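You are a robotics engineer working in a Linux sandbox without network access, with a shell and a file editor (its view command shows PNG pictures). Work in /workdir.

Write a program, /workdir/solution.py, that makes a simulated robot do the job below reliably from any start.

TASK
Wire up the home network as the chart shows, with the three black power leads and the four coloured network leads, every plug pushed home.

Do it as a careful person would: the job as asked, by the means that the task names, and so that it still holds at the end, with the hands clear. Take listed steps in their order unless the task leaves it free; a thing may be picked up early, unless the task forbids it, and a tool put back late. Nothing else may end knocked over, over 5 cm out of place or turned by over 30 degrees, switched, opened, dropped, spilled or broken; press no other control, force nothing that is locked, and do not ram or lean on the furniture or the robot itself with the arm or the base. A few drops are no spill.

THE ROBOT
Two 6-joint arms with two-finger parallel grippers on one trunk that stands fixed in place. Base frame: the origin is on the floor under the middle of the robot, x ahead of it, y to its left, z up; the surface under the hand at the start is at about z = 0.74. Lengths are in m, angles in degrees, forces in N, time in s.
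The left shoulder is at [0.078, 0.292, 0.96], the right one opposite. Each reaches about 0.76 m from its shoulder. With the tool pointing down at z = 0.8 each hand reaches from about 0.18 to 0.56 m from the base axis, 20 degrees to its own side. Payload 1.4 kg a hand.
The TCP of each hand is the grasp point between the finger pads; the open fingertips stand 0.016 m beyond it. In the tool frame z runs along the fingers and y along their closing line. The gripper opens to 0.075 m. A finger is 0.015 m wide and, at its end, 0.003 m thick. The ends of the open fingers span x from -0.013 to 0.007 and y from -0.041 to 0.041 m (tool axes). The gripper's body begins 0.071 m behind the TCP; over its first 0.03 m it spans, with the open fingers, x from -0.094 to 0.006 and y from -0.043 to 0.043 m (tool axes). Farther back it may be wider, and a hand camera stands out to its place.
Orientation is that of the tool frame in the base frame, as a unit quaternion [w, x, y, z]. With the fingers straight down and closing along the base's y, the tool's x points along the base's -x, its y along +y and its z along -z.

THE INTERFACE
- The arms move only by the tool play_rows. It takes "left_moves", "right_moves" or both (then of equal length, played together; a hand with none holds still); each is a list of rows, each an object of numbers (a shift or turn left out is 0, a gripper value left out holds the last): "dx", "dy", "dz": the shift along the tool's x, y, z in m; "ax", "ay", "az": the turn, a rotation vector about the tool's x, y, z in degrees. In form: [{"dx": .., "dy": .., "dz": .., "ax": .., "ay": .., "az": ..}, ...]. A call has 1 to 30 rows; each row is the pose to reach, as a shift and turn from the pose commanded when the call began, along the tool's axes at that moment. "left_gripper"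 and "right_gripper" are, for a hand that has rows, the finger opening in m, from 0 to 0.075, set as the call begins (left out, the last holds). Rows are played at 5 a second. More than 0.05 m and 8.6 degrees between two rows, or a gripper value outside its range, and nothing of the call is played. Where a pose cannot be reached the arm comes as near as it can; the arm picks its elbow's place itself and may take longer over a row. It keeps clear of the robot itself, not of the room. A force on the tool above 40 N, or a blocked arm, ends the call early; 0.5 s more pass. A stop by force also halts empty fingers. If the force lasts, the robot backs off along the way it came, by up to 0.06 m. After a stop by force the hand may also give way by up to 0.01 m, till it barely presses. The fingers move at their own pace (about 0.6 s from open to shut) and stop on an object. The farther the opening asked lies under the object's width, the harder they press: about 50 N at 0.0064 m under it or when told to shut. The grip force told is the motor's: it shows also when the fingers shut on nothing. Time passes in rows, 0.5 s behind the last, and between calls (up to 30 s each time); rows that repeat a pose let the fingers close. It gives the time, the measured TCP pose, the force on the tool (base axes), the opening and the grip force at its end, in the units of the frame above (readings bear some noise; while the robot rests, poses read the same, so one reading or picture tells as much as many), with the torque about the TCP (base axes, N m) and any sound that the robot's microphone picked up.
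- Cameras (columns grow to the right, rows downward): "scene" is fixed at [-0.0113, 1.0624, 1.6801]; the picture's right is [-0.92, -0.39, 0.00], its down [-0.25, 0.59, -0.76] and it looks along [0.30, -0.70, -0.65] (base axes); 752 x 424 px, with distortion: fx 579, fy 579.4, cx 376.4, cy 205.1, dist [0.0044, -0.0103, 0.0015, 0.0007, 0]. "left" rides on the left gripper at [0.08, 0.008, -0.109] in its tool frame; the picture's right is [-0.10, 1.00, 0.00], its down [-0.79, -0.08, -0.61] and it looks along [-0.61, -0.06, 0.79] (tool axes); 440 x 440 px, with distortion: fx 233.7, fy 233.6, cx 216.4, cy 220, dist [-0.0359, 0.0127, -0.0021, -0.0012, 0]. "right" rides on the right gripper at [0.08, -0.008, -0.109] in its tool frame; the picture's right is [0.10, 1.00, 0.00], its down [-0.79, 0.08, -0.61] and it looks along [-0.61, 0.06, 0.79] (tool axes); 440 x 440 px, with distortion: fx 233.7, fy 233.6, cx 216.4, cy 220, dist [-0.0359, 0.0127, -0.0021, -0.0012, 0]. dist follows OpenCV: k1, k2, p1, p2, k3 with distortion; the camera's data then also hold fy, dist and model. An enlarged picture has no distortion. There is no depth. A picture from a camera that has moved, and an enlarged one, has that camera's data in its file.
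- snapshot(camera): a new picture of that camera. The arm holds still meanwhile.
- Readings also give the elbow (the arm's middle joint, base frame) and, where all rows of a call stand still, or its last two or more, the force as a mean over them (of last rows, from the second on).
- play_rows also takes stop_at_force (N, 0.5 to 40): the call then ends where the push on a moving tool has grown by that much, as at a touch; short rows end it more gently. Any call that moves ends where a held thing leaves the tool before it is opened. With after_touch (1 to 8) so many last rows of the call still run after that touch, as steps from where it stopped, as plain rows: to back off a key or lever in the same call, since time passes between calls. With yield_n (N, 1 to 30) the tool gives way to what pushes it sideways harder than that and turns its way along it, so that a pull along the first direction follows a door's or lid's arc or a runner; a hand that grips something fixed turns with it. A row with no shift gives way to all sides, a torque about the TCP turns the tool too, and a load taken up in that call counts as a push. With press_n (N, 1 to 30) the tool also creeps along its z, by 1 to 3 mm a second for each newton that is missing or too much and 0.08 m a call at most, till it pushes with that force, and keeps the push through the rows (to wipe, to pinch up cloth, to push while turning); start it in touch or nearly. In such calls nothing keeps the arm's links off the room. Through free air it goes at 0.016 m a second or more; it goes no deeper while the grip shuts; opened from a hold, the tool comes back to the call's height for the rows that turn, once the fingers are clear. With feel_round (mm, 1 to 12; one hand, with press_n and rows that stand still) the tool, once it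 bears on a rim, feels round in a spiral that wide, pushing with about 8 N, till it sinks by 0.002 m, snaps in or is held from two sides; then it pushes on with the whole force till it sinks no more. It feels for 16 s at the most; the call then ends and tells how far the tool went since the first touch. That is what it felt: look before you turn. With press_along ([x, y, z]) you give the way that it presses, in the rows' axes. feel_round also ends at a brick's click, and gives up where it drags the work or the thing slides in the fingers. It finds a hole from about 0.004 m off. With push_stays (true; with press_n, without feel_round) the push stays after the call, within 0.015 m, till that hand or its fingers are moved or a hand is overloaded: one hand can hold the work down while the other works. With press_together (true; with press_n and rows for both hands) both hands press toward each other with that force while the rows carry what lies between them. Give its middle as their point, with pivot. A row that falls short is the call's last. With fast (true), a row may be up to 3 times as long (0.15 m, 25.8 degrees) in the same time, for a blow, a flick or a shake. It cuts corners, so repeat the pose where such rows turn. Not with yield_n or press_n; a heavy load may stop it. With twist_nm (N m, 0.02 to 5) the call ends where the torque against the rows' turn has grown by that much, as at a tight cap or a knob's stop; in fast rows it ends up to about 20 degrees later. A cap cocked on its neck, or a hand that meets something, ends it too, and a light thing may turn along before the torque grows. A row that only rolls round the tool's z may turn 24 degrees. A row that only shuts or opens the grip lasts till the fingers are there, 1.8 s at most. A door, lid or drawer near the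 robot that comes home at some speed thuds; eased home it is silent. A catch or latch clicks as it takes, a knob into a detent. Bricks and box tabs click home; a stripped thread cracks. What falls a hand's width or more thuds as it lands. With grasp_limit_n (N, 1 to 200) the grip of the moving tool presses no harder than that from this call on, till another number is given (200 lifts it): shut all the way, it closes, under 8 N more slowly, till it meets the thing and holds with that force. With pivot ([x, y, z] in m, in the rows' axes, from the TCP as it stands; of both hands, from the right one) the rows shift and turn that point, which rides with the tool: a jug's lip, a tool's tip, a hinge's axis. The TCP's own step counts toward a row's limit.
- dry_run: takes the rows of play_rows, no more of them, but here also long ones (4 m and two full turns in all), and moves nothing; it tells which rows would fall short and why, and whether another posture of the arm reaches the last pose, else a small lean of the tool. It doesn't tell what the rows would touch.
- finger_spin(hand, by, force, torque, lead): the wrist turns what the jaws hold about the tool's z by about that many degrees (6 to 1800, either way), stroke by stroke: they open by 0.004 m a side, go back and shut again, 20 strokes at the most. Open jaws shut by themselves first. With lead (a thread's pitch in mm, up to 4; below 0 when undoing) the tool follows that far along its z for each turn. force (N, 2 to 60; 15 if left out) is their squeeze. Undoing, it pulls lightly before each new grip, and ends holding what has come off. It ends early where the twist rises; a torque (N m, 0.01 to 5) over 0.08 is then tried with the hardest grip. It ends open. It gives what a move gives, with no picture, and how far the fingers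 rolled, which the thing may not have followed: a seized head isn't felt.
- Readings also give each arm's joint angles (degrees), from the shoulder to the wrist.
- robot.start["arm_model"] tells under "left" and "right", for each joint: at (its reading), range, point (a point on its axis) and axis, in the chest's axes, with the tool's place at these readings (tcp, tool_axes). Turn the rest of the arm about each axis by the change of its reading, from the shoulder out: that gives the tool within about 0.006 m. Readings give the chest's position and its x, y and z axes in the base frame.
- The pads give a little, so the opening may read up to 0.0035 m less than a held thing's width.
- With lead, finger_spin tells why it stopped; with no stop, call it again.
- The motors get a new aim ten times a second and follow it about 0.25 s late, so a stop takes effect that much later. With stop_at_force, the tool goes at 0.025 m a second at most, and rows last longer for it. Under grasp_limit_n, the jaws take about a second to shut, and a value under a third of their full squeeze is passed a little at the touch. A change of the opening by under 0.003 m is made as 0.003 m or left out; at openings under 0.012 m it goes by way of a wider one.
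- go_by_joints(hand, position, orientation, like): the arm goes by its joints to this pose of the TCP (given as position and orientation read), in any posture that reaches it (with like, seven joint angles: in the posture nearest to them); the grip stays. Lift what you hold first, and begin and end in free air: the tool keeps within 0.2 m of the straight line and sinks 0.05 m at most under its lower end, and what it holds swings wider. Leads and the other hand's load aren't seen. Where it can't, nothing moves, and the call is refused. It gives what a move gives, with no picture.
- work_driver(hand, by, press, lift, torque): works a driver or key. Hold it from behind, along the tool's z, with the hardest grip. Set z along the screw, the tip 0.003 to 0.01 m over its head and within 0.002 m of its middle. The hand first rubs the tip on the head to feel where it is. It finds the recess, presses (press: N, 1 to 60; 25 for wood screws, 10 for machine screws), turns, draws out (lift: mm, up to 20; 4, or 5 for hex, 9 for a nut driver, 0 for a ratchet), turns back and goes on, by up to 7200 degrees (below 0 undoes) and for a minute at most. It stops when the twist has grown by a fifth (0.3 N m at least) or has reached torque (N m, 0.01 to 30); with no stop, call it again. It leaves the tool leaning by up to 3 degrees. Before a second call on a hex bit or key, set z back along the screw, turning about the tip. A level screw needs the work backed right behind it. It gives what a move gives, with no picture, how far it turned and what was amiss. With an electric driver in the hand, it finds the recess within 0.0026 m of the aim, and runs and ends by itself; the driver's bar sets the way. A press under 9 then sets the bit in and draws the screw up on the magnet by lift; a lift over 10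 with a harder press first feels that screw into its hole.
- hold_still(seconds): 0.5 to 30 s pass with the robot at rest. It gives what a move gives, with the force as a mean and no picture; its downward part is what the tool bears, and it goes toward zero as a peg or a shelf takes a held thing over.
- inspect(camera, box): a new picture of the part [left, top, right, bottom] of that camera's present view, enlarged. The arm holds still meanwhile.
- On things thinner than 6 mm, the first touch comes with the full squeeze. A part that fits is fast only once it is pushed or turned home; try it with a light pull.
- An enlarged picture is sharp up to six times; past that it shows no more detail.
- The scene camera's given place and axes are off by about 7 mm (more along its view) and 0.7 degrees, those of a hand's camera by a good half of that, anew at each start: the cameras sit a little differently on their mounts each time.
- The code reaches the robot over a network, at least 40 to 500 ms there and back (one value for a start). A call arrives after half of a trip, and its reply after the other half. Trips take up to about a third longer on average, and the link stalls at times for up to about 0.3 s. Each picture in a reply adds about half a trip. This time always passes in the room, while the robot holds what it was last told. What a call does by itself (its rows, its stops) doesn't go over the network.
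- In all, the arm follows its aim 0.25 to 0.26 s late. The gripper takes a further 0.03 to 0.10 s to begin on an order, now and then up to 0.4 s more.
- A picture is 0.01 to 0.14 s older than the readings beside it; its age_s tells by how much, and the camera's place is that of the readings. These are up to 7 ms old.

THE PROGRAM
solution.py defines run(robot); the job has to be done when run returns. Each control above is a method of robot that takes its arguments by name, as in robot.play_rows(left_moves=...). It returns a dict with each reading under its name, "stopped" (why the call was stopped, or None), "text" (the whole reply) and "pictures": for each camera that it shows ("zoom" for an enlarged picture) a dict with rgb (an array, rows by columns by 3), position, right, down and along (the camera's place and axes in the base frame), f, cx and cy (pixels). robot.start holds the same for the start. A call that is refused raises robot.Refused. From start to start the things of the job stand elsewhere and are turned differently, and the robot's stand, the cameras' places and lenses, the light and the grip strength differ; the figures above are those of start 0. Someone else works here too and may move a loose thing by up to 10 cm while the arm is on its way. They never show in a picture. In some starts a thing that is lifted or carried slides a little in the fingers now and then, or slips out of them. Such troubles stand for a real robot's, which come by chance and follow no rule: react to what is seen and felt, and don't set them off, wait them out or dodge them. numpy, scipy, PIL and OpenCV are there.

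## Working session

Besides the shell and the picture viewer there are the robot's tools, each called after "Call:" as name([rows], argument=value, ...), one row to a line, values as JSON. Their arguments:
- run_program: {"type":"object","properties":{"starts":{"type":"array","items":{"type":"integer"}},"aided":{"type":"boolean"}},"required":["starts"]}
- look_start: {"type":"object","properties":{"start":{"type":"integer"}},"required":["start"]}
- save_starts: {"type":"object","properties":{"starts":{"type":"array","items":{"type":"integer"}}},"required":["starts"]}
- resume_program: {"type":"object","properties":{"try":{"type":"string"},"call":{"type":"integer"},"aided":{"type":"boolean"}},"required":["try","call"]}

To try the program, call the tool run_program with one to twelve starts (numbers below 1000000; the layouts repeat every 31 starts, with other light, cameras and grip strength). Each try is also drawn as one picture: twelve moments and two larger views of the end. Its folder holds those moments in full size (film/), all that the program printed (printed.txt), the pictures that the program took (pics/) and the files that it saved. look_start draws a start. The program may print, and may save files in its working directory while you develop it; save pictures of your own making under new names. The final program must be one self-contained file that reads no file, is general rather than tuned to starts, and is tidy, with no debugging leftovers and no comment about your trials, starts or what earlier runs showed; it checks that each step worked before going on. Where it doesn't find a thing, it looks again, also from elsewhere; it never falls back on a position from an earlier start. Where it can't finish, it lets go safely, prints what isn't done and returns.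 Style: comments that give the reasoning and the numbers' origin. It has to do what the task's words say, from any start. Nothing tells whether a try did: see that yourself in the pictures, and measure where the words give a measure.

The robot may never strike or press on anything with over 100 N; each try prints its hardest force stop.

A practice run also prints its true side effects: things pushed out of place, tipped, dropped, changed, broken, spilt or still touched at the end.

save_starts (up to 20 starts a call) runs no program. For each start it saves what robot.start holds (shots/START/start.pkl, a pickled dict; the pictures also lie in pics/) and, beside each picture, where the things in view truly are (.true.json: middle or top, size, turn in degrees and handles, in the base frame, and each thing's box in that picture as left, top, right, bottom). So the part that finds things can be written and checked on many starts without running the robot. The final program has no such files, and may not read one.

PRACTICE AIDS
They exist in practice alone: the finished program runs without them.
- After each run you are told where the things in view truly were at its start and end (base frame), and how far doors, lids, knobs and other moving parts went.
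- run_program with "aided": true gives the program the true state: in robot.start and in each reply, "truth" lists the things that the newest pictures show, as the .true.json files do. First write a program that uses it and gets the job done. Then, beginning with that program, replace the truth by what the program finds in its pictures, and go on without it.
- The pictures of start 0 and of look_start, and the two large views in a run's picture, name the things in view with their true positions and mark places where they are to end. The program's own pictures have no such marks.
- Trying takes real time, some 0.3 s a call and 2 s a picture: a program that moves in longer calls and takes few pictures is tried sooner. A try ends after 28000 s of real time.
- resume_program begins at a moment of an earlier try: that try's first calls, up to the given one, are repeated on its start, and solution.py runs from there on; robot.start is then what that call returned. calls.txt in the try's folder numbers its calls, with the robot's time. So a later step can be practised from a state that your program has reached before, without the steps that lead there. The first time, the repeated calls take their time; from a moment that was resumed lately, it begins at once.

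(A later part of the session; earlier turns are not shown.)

View /workdir/tmp/a.png

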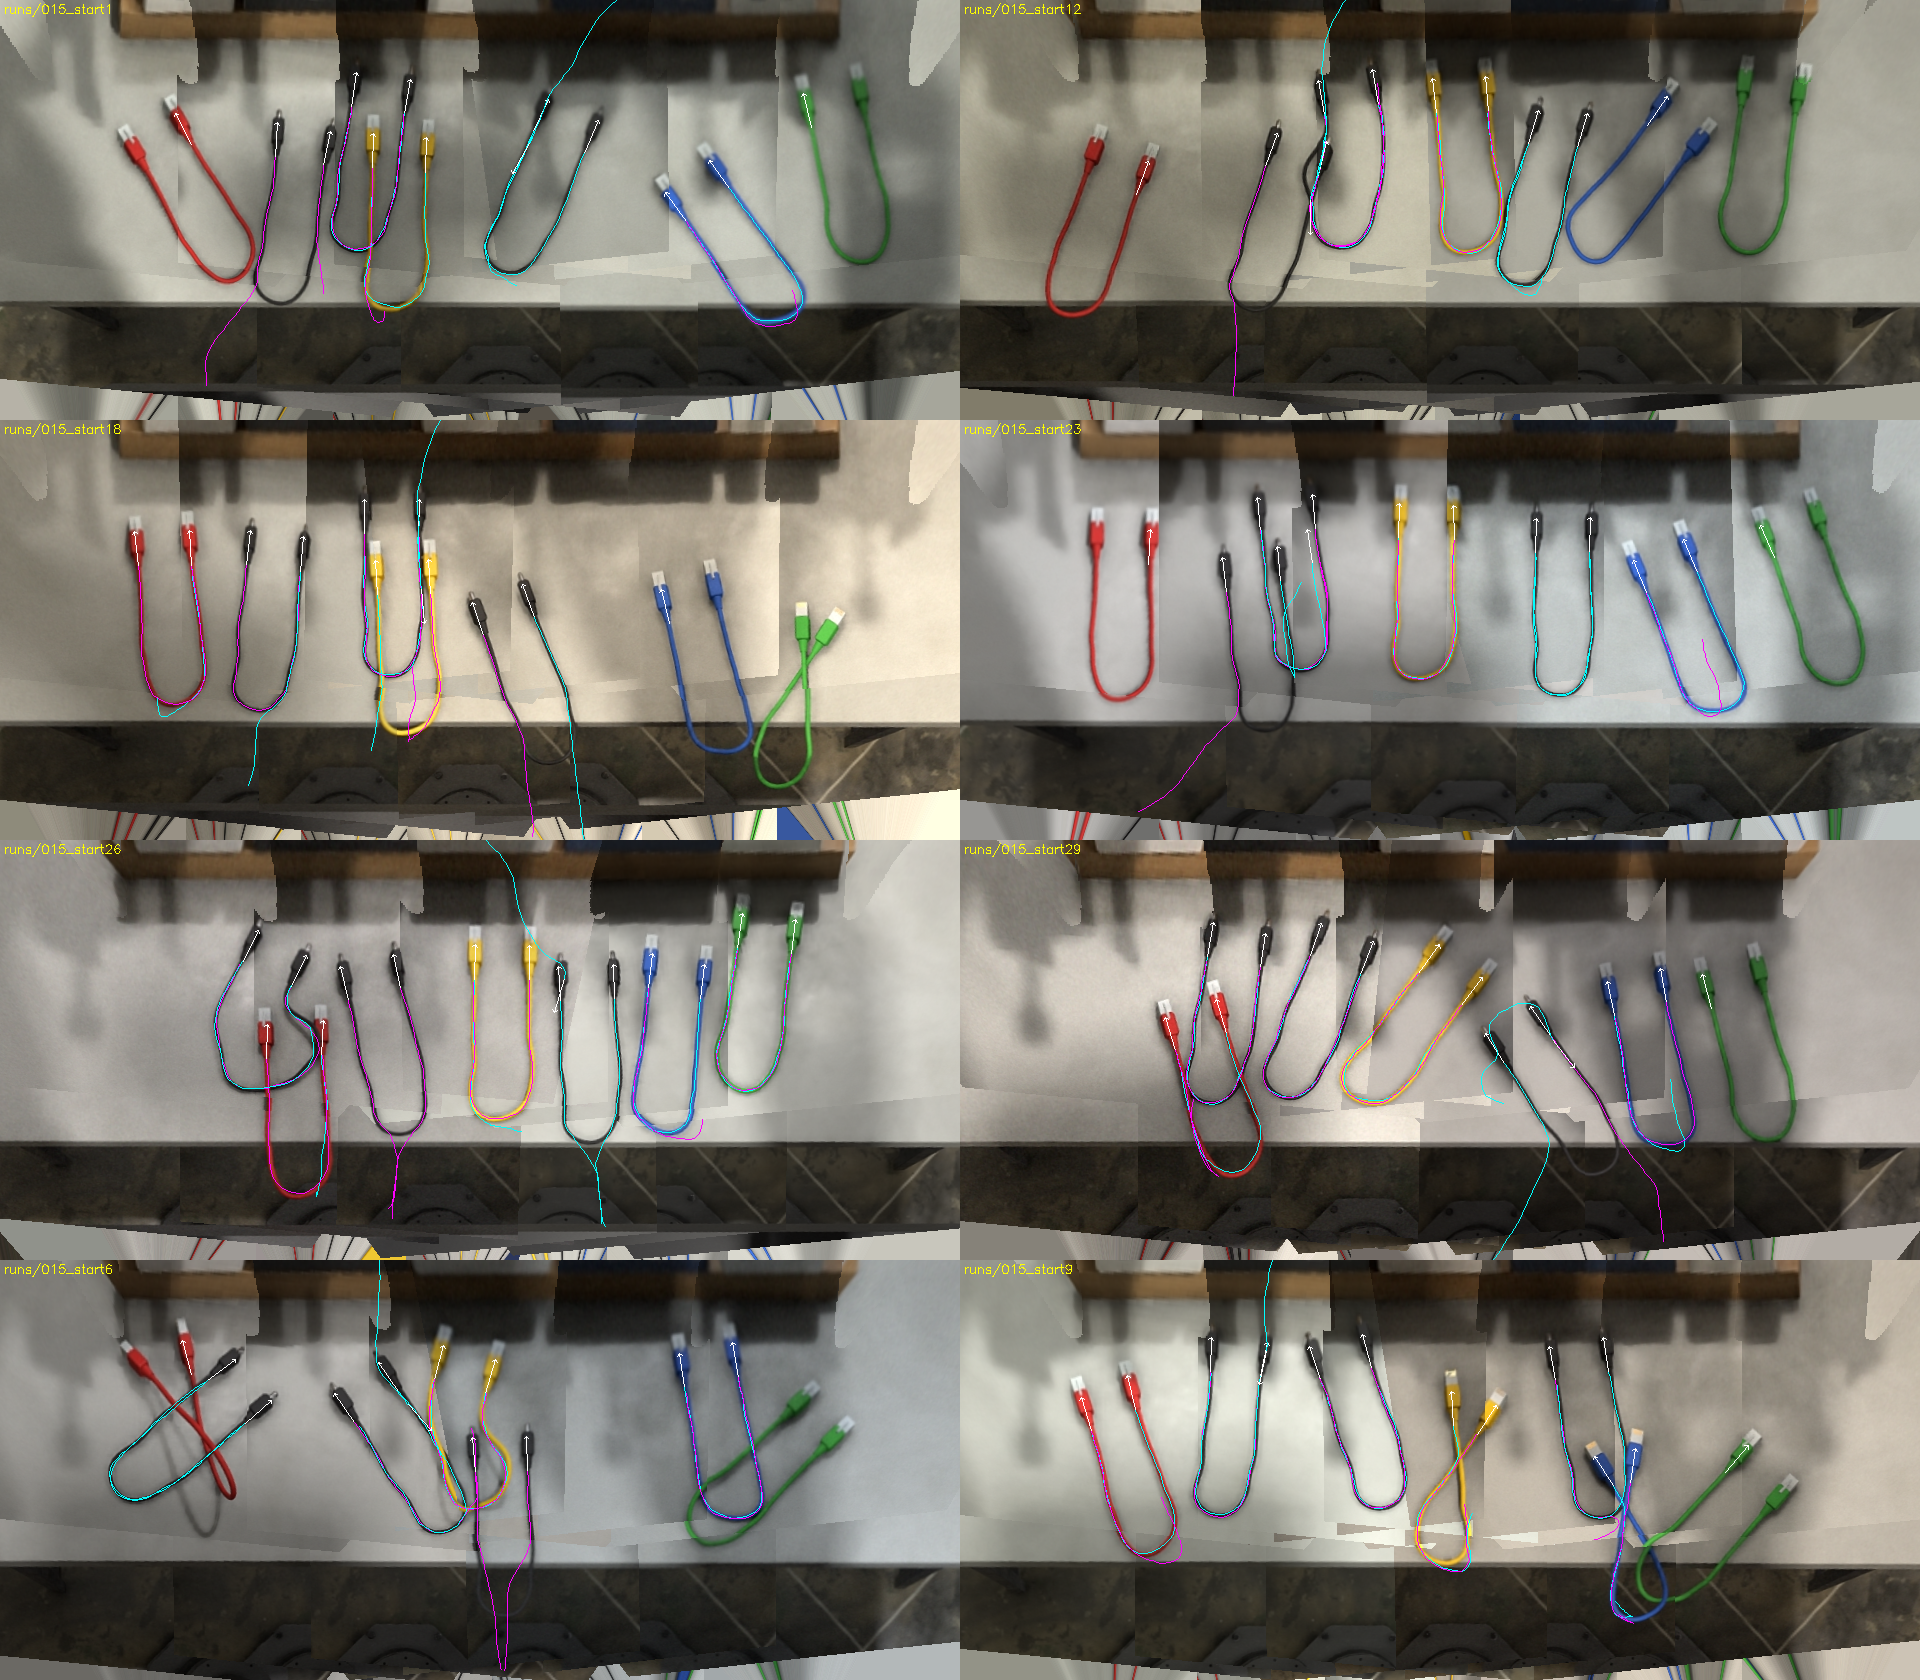

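```bash
cd /workdir; ls; ls dev runs; wc -l dev/*.py
```

```text
dev
mont.py
pics
runs
shots
solution.py
start0
tmp
dev:
__pycache__
ba.py
e1.py
e2.py
e3.py
e4.py
e5.py
fingerfit.py
g.py
h.py
k.py
p.py
r.py
r_old.py
rackfit.py
s.py
t1.py
t10.py
t11.py
t12.py
t13.py
t2.py
t3.py
t4.py
t5.py
t6.py
t7.py
t8.py
t9.py
v.py

runs:
002_start1
004_start5
005_start5
006_start5
006_start7
007_start5
008_start5
009_start5
010_start5
011_start5
012_start5
013_start5
014_start5
015_start1
015_start12
015_start18
015_start23
015_start26
015_start29
015_start6
015_start9
    70 dev/ba.py
    37 dev/e1.py
    48 dev/e2.py
    29 dev/e3.py
    43 dev/e4.py
    26 dev/e5.py
    53 dev/fingerfit.py
    27 dev/g.py
    73 dev/h.py
   200 dev/k.py
    79 dev/p.py
   127 dev/r.py
   134 dev/r_old.py
    66 dev/rackfit.py
   157 dev/s.py
    10 dev/t1.py
    17 dev/t10.py
    13 dev/t11.py
    13 dev/t12.py
    20 dev/t13.py
    22 dev/t2.py
    33 dev/t3.py
    49 dev/t4.py
    20 dev/t5.py
    94 dev/t6.py
    54 dev/t7.py
    60 dev/t8.py
    22 dev/t9.py
   190 dev/v.py
  1786 total
```

```bash
cd /workdir; cat dev/v.py dev/r.py
```

```text
import numpy as np, cv2
from scipy.spatial.transform import Rotation

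MM = 0.001

def pose(rotation=np.eye(3), position=(0, 0, 0)):
    T = np.eye(4)
    T[:3, :3], T[:3, 3] = rotation, position
    return T

def inverse(T):
    return pose(T[:3, :3].T, -T[:3, :3].T @ T[:3, 3])

def apply(T, points):
    return np.asarray(points, float) @ T[:3, :3].T + T[:3, 3]

def turn(vector):
    return cv2.Rodrigues(np.asarray(vector, float))[0]

def turn_of(rotation):
    return Rotation.from_matrix(rotation).as_rotvec()

def unit(v):
    return v / (np.linalg.norm(v, axis=-1, keepdims=True) + 1e-12)

def sample(image, pixels):
    """Bilinear samples of an image at an array of pixels of any shape."""
    flat = np.asarray(pixels, np.float32).reshape(-1, 2)
    count = len(flat)
    flat = np.resize(flat, (-(-count // 1024), 1024, 2))
    values = cv2.remap(image, flat, None, cv2.INTER_LINEAR, borderMode=cv2.BORDER_REPLICATE)
    return values.reshape(-1, *image.shape[2:])[:count].reshape(*np.shape(pixels)[:-1], *image.shape[2:])

class Picture:
    def __init__(self, data):
        self.rgb = np.asarray(data["rgb"])
        self.focal = np.array([data["f"], data.get("fy", data["f"])], float)
        self.centre = np.array([data["cx"], data["cy"]], float)
        self.dist = np.array(data.get("dist", np.zeros(5)), float)
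        axes = np.array([data["right"], data["down"], data["along"]], float).T
        self.reported = pose(Rotation.from_matrix(axes).as_matrix(), data["position"])
        self.smooth = cv2.GaussianBlur(self.rgb.astype(np.float32) + 12, (0, 0), 0.7)
        self.log = np.log(self.smooth)
        self.free = np.ones(self.rgb.shape[:2], np.float32)
        self.free[:2] = self.free[-2:] = self.free[:, :2] = self.free[:, -2:] = 0

    def __getstate__(self):  #DEV
        return {k: (v.astype(np.uint8) if k == "free" else v) for k, v in self.__dict__.items() if k not in ("smooth", "log", "shares", "blind")}  #DEV
    def __setstate__(self, state):  #DEV
        self.__dict__.update(state); self.free = self.free.astype(np.float32)  #DEV
        self.smooth = cv2.GaussianBlur(self.rgb.astype(np.float32) + 12, (0, 0), 0.7); self.log = np.log(self.smooth)  #DEV

    def project(self, points):
        depth = np.maximum(points[..., 2], 0.01)
        x, y = points[..., 0] / depth, points[..., 1] / depth
        k1, k2, p1, p2, _ = self.dist
        r2 = np.minimum(x * x + y * y, 4)
        radial = 1 + k1 * r2 + k2 * r2 * r2
        return np.stack([x * radial + 2 * p1 * x * y + p2 * (r2 + 2 * x * x),
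                         y * radial + 2 * p2 * x * y + p1 * (r2 + 2 * y * y)], -1) * self.focal + self.centre

    def rays(self, pixels):
        flat = ((np.asarray(pixels, float) - self.centre) / self.focal).reshape(-1, 1, 2)
        flat = cv2.undistortPoints(flat, np.eye(3), self.dist).reshape(-1, 2)
        return np.c_[flat, np.ones(len(flat))]

    def sees(self, pixels):
        return sample(self.free, pixels) > 0.99

class Edges:
    """Short bits of outline: a point, the edge's direction, the way across it and the step in log colour that way."""
    def __init__(self, table=np.zeros((0, 13))):
        self.table = table
        self.point, self.along, self.across, self.step, self.weight = table[:, :3], table[:, 3:6], table[:, 6:9], table[:, 9:12], table[:, 12]
    def __add__(self, other): return Edges(np.vstack([self.table, other.table]))
    def __getitem__(self, which): return Edges(self.table[which])
    def __len__(self): return len(self.table)
    @staticmethod
    def of(point, along, across, step, weight=1.0):
        table = np.zeros((len(point), 13))
        table[:, :3], table[:, 3:6], table[:, 6:9], table[:, 9:12], table[:, 12] = point, along, across, step, weight
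        return Edges(table)
    @staticmethod
    def line(a, b, across, step, spacing, weight=1.0):
        a, b = np.array(a, float), np.array(b, float)
        n = max(1, round(np.linalg.norm(b - a) / spacing))
        return Edges.of(a + np.outer((np.arange(n) + 0.5) / n, b - a), unit(b - a), across, step, weight)
    def seen(self, picture, T):
        """Pixels and normals in the picture; T takes the model into the camera's frame."""
        pixel = picture.project(apply(T, self.point))
        along = unit(picture.project(apply(T, self.point + 1e-4 * self.along)) - pixel)
        normal = along[:, ::-1] * [1, -1]
        side = ((picture.project(apply(T, self.point + 1e-4 * self.across)) - pixel) * normal).sum(1)
        return pixel, normal * np.where(side < 0, -1, 1)[:, None]

def find_edges(picture, pixel, normal, step, reach):
    """For each edge, the offset along its normal of the best colour step within reach, and that step's strength."""
    offsets = np.arange(-np.ceil(reach) - 2.5, np.ceil(reach) + 2.6, 0.5)
    along = normal[:, ::-1] * [1, -1]
    grid = pixel[:, None, None] + offsets[None, :, None, None] * normal[:, None, None] + np.arange(-1, 2)[None, None, :, None] * along[:, None, None]
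    profile = sample(picture.smooth, grid).mean(2)
    rise, level, offsets = profile[:, 2:] - profile[:, :-2], profile[:, 1:-1], offsets[1:-1]
    slope = np.einsum("nkc,nc->nk", rise / level, step)
    peak = np.zeros_like(slope)
    peak[:, 3:-3] = (slope * (slope >= np.roll(slope, 1, 1)) * (slope > np.roll(slope, -1, 1)) * (slope > 0))[:, 3:-3]
    rows = np.arange(len(slope))
    best = np.clip(np.argmax(peak * np.exp(-0.5 * (offsets / reach) ** 2), 1), 3, len(offsets) - 4)
    strength = peak[rows, best]
    # A relative step peaks on the dark side of a blurred edge, so the place is taken from the plain step.
    plain = np.einsum("nkc,nc->nk", rise, step / level[rows, best])
    best = best - 2 + np.argmax(plain[rows[:, None], best[:, None] + np.arange(-2, 3)], 1)
    l, m, r = (plain[rows, best + k] for k in (-1, 0, 1))
    return offsets[best] + np.clip(0.25 * (r - l) / np.maximum(2 * m - l - r, 1e-6), -0.5, 0.5), strength

LIGHT = np.ones(3) / 3
WOOD = np.array([0.8, 0, -0.8])

def nudge(T, twist, about):
    """T after a small turn (first three) about a point of the camera's frame and a shift (last three)."""
    R = turn(twist[:3])
    return pose(R, about - R @ about + twist[3:]) @ T

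def search(picture, edges, poses, reach):
    """The best of the poses, each also tried shifted over the picture by up to reach pixels."""
    kinds, kind = np.unique(np.round(np.abs(unit(edges.step)), 1), axis=0, return_inverse=True)
    maps = {}
    def response(k, sign, sector):
        if (k, sign, sector) not in maps:
            first = np.flatnonzero(kind == k)[0]
            step = edges.step[first] * signs[first] * sign
            channel = picture.log @ step.astype(np.float32)
            dy, dx = np.gradient(channel)
            a = sector * np.pi / 8
            across, along = dx * np.cos(a) + dy * np.sin(a), dx * np.sin(a) - dy * np.cos(a)
            value = across / (np.hypot(across, 1.5 * along) + 0.04) * picture.free
            maps[k, sign, sector] = np.pad(cv2.GaussianBlur(value.astype(np.float32), (0, 0), 0.8), 2 * reach)
        return maps[k, sign, sector]
    signs = np.sign(edges.step[:, 0] + 1e-9)
    best = (-np.inf,)
    height, width = picture.free.shape
    for T in poses:
        pixel, normal = edges.seen(picture, T)
        sector = np.round(np.arctan2(normal[:, 1], normal[:, 0]) * 8 / np.pi).astype(int)
        sector = (sector + 8 * (signs < 0)) % 16
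        score = np.zeros((2 * reach + 1, 2 * reach + 1), np.float32)
        corner = np.round(pixel).astype(int) + reach
        inside = (corner >= 0).all(1) & (corner < [width + 2 * reach, height + 2 * reach]).all(1)
        for i in np.flatnonzero(inside):
            x, y = corner[i]
            score += edges.weight[i] * response(kind[i], 1, sector[i])[y:y + 2 * reach + 1, x:x + 2 * reach + 1]
        _, top, _, where = cv2.minMaxLoc(score)
        if top > best[0]:
            best = (top, T, np.array(where) - reach, pixel, inside)
    _, T, shift, pixel, inside = best
    return T, pixel + shift, inside

def jacobian(picture, points, about):
    """How the pixels of points (camera frame) move with a twist about a point."""
    base = picture.project(points)
    moves = [np.cross(axis, points - about) for axis in np.eye(3)] + list(np.eye(3))
    return np.stack([(picture.project(points + 1e-5 * m) - base) / 1e-5 for m in moves], -1)

def align(pictures, edges, T, stiffness, about, reaches, guess=None, weakest=0.03):
    """Pose (model to camera) at which the edges lie on colour steps. stiffness: 6x6 prior on the twist from T."""
    start, twist = T, np.zeros(6)
    if guess is not None:
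        R = guess[:3, :3] @ T[:3, :3].T
        twist = np.r_[turn_of(R), apply(guess @ inverse(T), about) - about]
    for reach in reaches:
        T = nudge(start, twist, about)
        rows, offsets, weights, tried = [], [], [], 0
        for picture in pictures:
            pixel, normal = edges.seen(picture, T)
            ok = picture.sees(pixel)
            if not ok.any(): continue
            offset, strength = find_edges(picture, pixel[ok], normal[ok], edges.step[ok], reach)
            rows.append(np.einsum("nk,nkj->nj", normal[ok], jacobian(picture, apply(T, edges.point[ok]), about + twist[3:])))
            offsets.append(offset)
            weights.append(edges.weight[ok] * np.clip(strength / weakest - 1, 0, 1))
            tried += edges.weight[ok].sum()
        if not rows: return T, 0, 0, np.zeros((6, 6))
        J, offset, weight = np.vstack(rows), np.concatenate(offsets), np.concatenate(weights)
        step = np.zeros(6)
        for scale in (reach / 1.5, reach / 3, reach / 3, reach / 4):
            w = weight / (1 + ((offset - J @ step) / scale) ** 2) ** 2
            info = (J.T * w) @ J
            step = np.linalg.solve(info + stiffness, (J.T * w) @ offset - stiffness @ twist)
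        twist = twist + step
    hits = (weight * (abs(offset - J @ step) < 0.5 * reach)).sum()
    return nudge(start, twist, about), hits, hits / tried, info
from v import *

PORTS = dict(zip(["modem LAN", "modem 9V", "router 12V", "router WAN", "router LAN1", "router LAN2", "backup 9V", "backup 12V", "backup 5V",
                  "switch 5V", "switch 1", "switch 2", "switch 3", "wall STUDY", "wall LOFT"],
                 MM * np.array([313, 273, 212, 172, 132, 90, 35, -3, -41, -98, -136, -174, -212, -271, -313])))
PORT_Z, BOARD_Z, TOP_Z, BOARD_Y, BOARD_X = 45 * MM, 26.6 * MM, 70 * MM, 360 * MM, 5.5 * MM
WHITE, BLACK, NAVY, BROWN = (0.3, 0), (-1.2, 0), (-0.8, -0.6), (-0.5, 0.8)
DEVICES = {"modem": (338, 244, WHITE), "router": (234, 68, BLACK), "backup": (58, -64, WHITE), "switch": (-74, -236, NAVY), "wall": (-246, -338, WHITE)}

def port_edges(name):
    y, dark = PORTS[name], DEVICES[name.split()[0]][2] != WHITE
    edges, middle = Edges(), np.array([0, y, PORT_Z])
    for grow, step in ([(-0.25 * MM, LIGHT), (1.05 * MM, -LIGHT)] if dark else [(0, LIGHT)]):
        if name.endswith("V"):
            a = np.arange(12) * np.pi / 6
            out = np.c_[0 * a, np.cos(a), np.sin(a)]
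            edges += Edges.of(middle + out * (3.15 * MM + grow), np.cross(out, [1, 0, 0]), out, step)
        else:
            for out, half, run in (([0, 1, 0], 6.4, [0, 0, 3.5]), ([0, 0, 1], 4.5, [0, 5, 0])):
                for side in (-1, 1):
                    at = middle + side * np.array(out) * (half * MM + grow)
                    edges += Edges.line(at - MM * np.array(run), at + MM * np.array(run), side * np.array(out), step, 2.4 * MM)
    return edges

def frame_edges():
    edges = Edges.line([BOARD_X, -BOARD_Y, 0], [BOARD_X, BOARD_Y, 0], [0, 0, 1], WOOD, 6 * MM, 0.5)
    for side in (-1, 1):
        edges += Edges.line([BOARD_X, side * BOARD_Y, 2 * MM], [BOARD_X, side * BOARD_Y, 22 * MM], [0, -side, 0], WOOD, 4 * MM, 0.5)
    for left, right, look in DEVICES.values():
        a, b = (left - 4) * MM, (right + 4) * MM
        edges += Edges.line([2 * MM, a, BOARD_Z], [2 * MM, b, BOARD_Z], [0, 0, -1], WOOD, 6 * MM, 0.5)
        edges += Edges.line([1.75 * MM, a, 68.3 * MM], [1.75 * MM, b, 68.3 * MM], [0, 0, 1], LIGHT, 6 * MM, 0.3)
    return edges

def rack_patches():
    points, looks = [], []
    for y in np.arange(-372, 373, 8.0):
        device = [look for left, right, look in DEVICES.values() if right < y < left]
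        rows = [(-8, 0, WHITE)]
        if abs(y) < 357: rows += [(5, 6, BROWN), (5, 16, BROWN)]
        else: rows += [(0, 6, WHITE), (0, 18, WHITE)]
        if device: rows += [(0, 34, device[0]), (0, 53, device[0]), (10, 70, np.add(device[0], (0.3, 0))), (40, 70, np.add(device[0], (0.3, 0)))]
        points += [(x, y, z) for x, z, _ in rows]
        looks += [look for _, _, look in rows]
    return np.array(points) * MM, np.array(looks, float)

def rack_likeness(picture, poses, stride=1):
    points, looks = (a[::stride] for a in rack_patches())
    image = np.dstack([picture.log @ LIGHT.astype(np.float32), picture.log[..., 0] - picture.log[..., 2], picture.free])
    values = sample(image, picture.project((np.einsum("nij,mj->nmi", poses[:, :3, :3], points) + poses[:, None, :3, 3]).astype(np.float32)))
    seen = (values[..., 2:] > 0.99).astype(np.float32)
    count = seen.sum(1, keepdims=True) + 1e-6
    a, b = ((v - (v * seen).sum(1, keepdims=True) / count) * seen for v in (values[..., :2], looks[None].astype(np.float32)))
    a, b = a * np.float32([1, 1.5]), b * np.float32([1, 1.5])
    return (a * b).sum((1, 2)) / np.sqrt((a * a).sum((1, 2)) * (b * b).sum((1, 2)) + 1e-6) * (count[:, 0, 0] / len(points)) ** 0.25

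def locate_rack(picture):
    """Rack to camera, from no more than the reported place of the camera."""
    rng = np.random.default_rng(0)
    def poses(x):
        rack = np.tile(np.eye(4), (len(x), 1, 1))
        rack[:, :3, :3] = Rotation.from_rotvec(np.outer(x[:, 3], [0, 0, 1])).as_matrix()
        rack[:, :3, 3] = x[:, :3]
        lean = np.tile(np.eye(4), (len(x), 1, 1))
        lean[:, :3, :3] = Rotation.from_rotvec(x[:, 4:]).as_matrix()
        return lean @ inverse(picture.reported) @ rack
    middle, spread = np.array([0.54, 0, 0.74, 0, 0, 0, 0]), np.array([0.05, 0.08, 0.008, 0.13, 0.03, 0.03, 0.03])
    x = middle + spread * rng.normal(size=(6000, 7))
    for shrink in (0.3, 0.2, 0.12, 0.08, 0.05, 0.03, 0):
        score = rack_likeness(picture, poses(x), 3 if shrink > 0.15 else 1) - 0.002 * (((x - middle) / spread) ** 2).sum(1)
        best = x[np.argsort(-score)[:25]]
        x = np.vstack([best, np.repeat(best, 40, 0) + shrink * spread * rng.normal(size=(1000, 7))])
    return poses(best[:1])[0], score.max()

FINGER_Z = MM * np.array([17.3, 15, 12, 6, 0, -8, -15, -25, -35, -45])
FINGER_OUT = MM * np.array([2.4, 2.94, 3.49, 4.48, 5.52, 6.74, 8.61, 12.81, 16.82, 20.89])
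FINGER_BACK = MM * np.array([6.0, 6.07, 6.1, 6.2, 6.3, 6.4, 6.5, 6.6, 6.7, 6.87])
FINGER_FRONT = MM * np.array([-5.2, -6.9, -9.45, -15, -19.8, -24.7, -29.1, -35.9, -50, -65])
PAD = 0.38 * MM

def finger_edges(gap):
    edges = Edges()
    for side in (-1, 1):
        outer = np.c_[FINGER_BACK, side * (gap / 2 + PAD + FINGER_OUT), FINGER_Z]
        inner = np.c_[FINGER_FRONT, np.full(10, side * (gap / 2 + PAD)), FINGER_Z]
        for k in range(1, 9):
            edges += Edges.line(outer[k], outer[k + 1], [0, side, 0], LIGHT, 2.5 * MM)
            if k < 7 and gap > 0.04:
                edges += Edges.line(inner[k], inner[k + 1], [0, -side, 0], LIGHT, 3 * MM)
        edges += Edges.of(MM * np.array([[5.07, 0, 17.3]] * 2) + np.outer(gap / 2 + PAD + MM * np.array([1, 1.6]), [0, side, 0]), [0, 1, 0], [0, 0, 1], LIGHT, 2)
    return edges

def mask_hand(picture, mount, gap, margin):
    hidden = np.zeros(picture.free.shape, np.uint8)
    def fill(points):
        pixels = picture.project(apply(inverse(mount), points))
        cv2.fillConvexPoly(hidden, cv2.convexHull(np.round(np.clip(pixels, -3000, 3000)).astype(np.int32)), 1)
    z, out, front = np.r_[FINGER_Z, -0.06], np.r_[FINGER_OUT, 0.027], np.r_[FINGER_FRONT, -0.09]
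    for side in (-1, 1):
        rings = [[(x, side * (gap / 2 + PAD + y), h) for x in (0.0065, f) for y in (0, o)] for h, o, f in zip(z, out, front)]
        for a, b in zip(rings, rings[1:]):
            fill(np.array(a + b))
    fill(np.array([(x, y, h) for x in (0.008, -0.09) for y in (-0.06, 0.06) for h in (-0.055, -0.12)]))
    size = 2 * int(margin * picture.focal[0] / 0.14) + 1
    picture.free[cv2.dilate(hidden, cv2.getStructuringElement(cv2.MORPH_ELLIPSE, (size, size))) > 0] = 0

RACK = sum((port_edges(n) for n in PORTS), frame_edges())
def fit_rack(picture, T, wide=False, edges=RACK):
    about = apply(T, [0, np.clip(inverse(T)[1, 3], -0.3, 0.3), PORT_Z])
    scale = picture.focal[0] / 234
    tries = [nudge(T, np.r_[0, 0, r, about * k], about) for r in (np.arange(-3, 4) * 0.015 if wide else (-0.012, 0, 0.012)) for k in ((-0.06, -0.04, -0.02, 0, 0.02, 0.04, 0.06) if wide else (-0.02, 0, 0.02))]
    best, pixel, inside = search(picture, edges, tries, 22 if wide else 10)
    J = jacobian(picture, apply(best, edges.point[inside]), about).reshape(-1, 6)
    prior = np.diag([1 / 0.03 ** 2] * 3 + [1 / 0.01 ** 2] * 3)
    shift = (pixel - edges.seen(picture, best)[0])[inside].ravel()
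    best = nudge(best, np.linalg.solve(J.T @ J + 30 * prior, J.T @ shift), about)
    return align([picture], edges, T, 0.25 * prior, about, [3, 2.5, 2, 1.5, 1.5], guess=best)

def draw(picture, sets, up=2, gamma=0.7):
    im = cv2.resize((255 * (picture.rgb / 255.) ** gamma).astype(np.uint8), None, fx=up, fy=up, interpolation=cv2.INTER_CUBIC)
    for edges, T, colour in sets:
        px = edges.seen(picture, T)[0]
        for q, ok in zip(px, picture.sees(px)):
            x, y = np.round((q + .5) * up - .5).astype(int)
            if ok: im[y:y + 1 + (up > 1), x:x + 1 + (up > 1)] = colour
    return im
```

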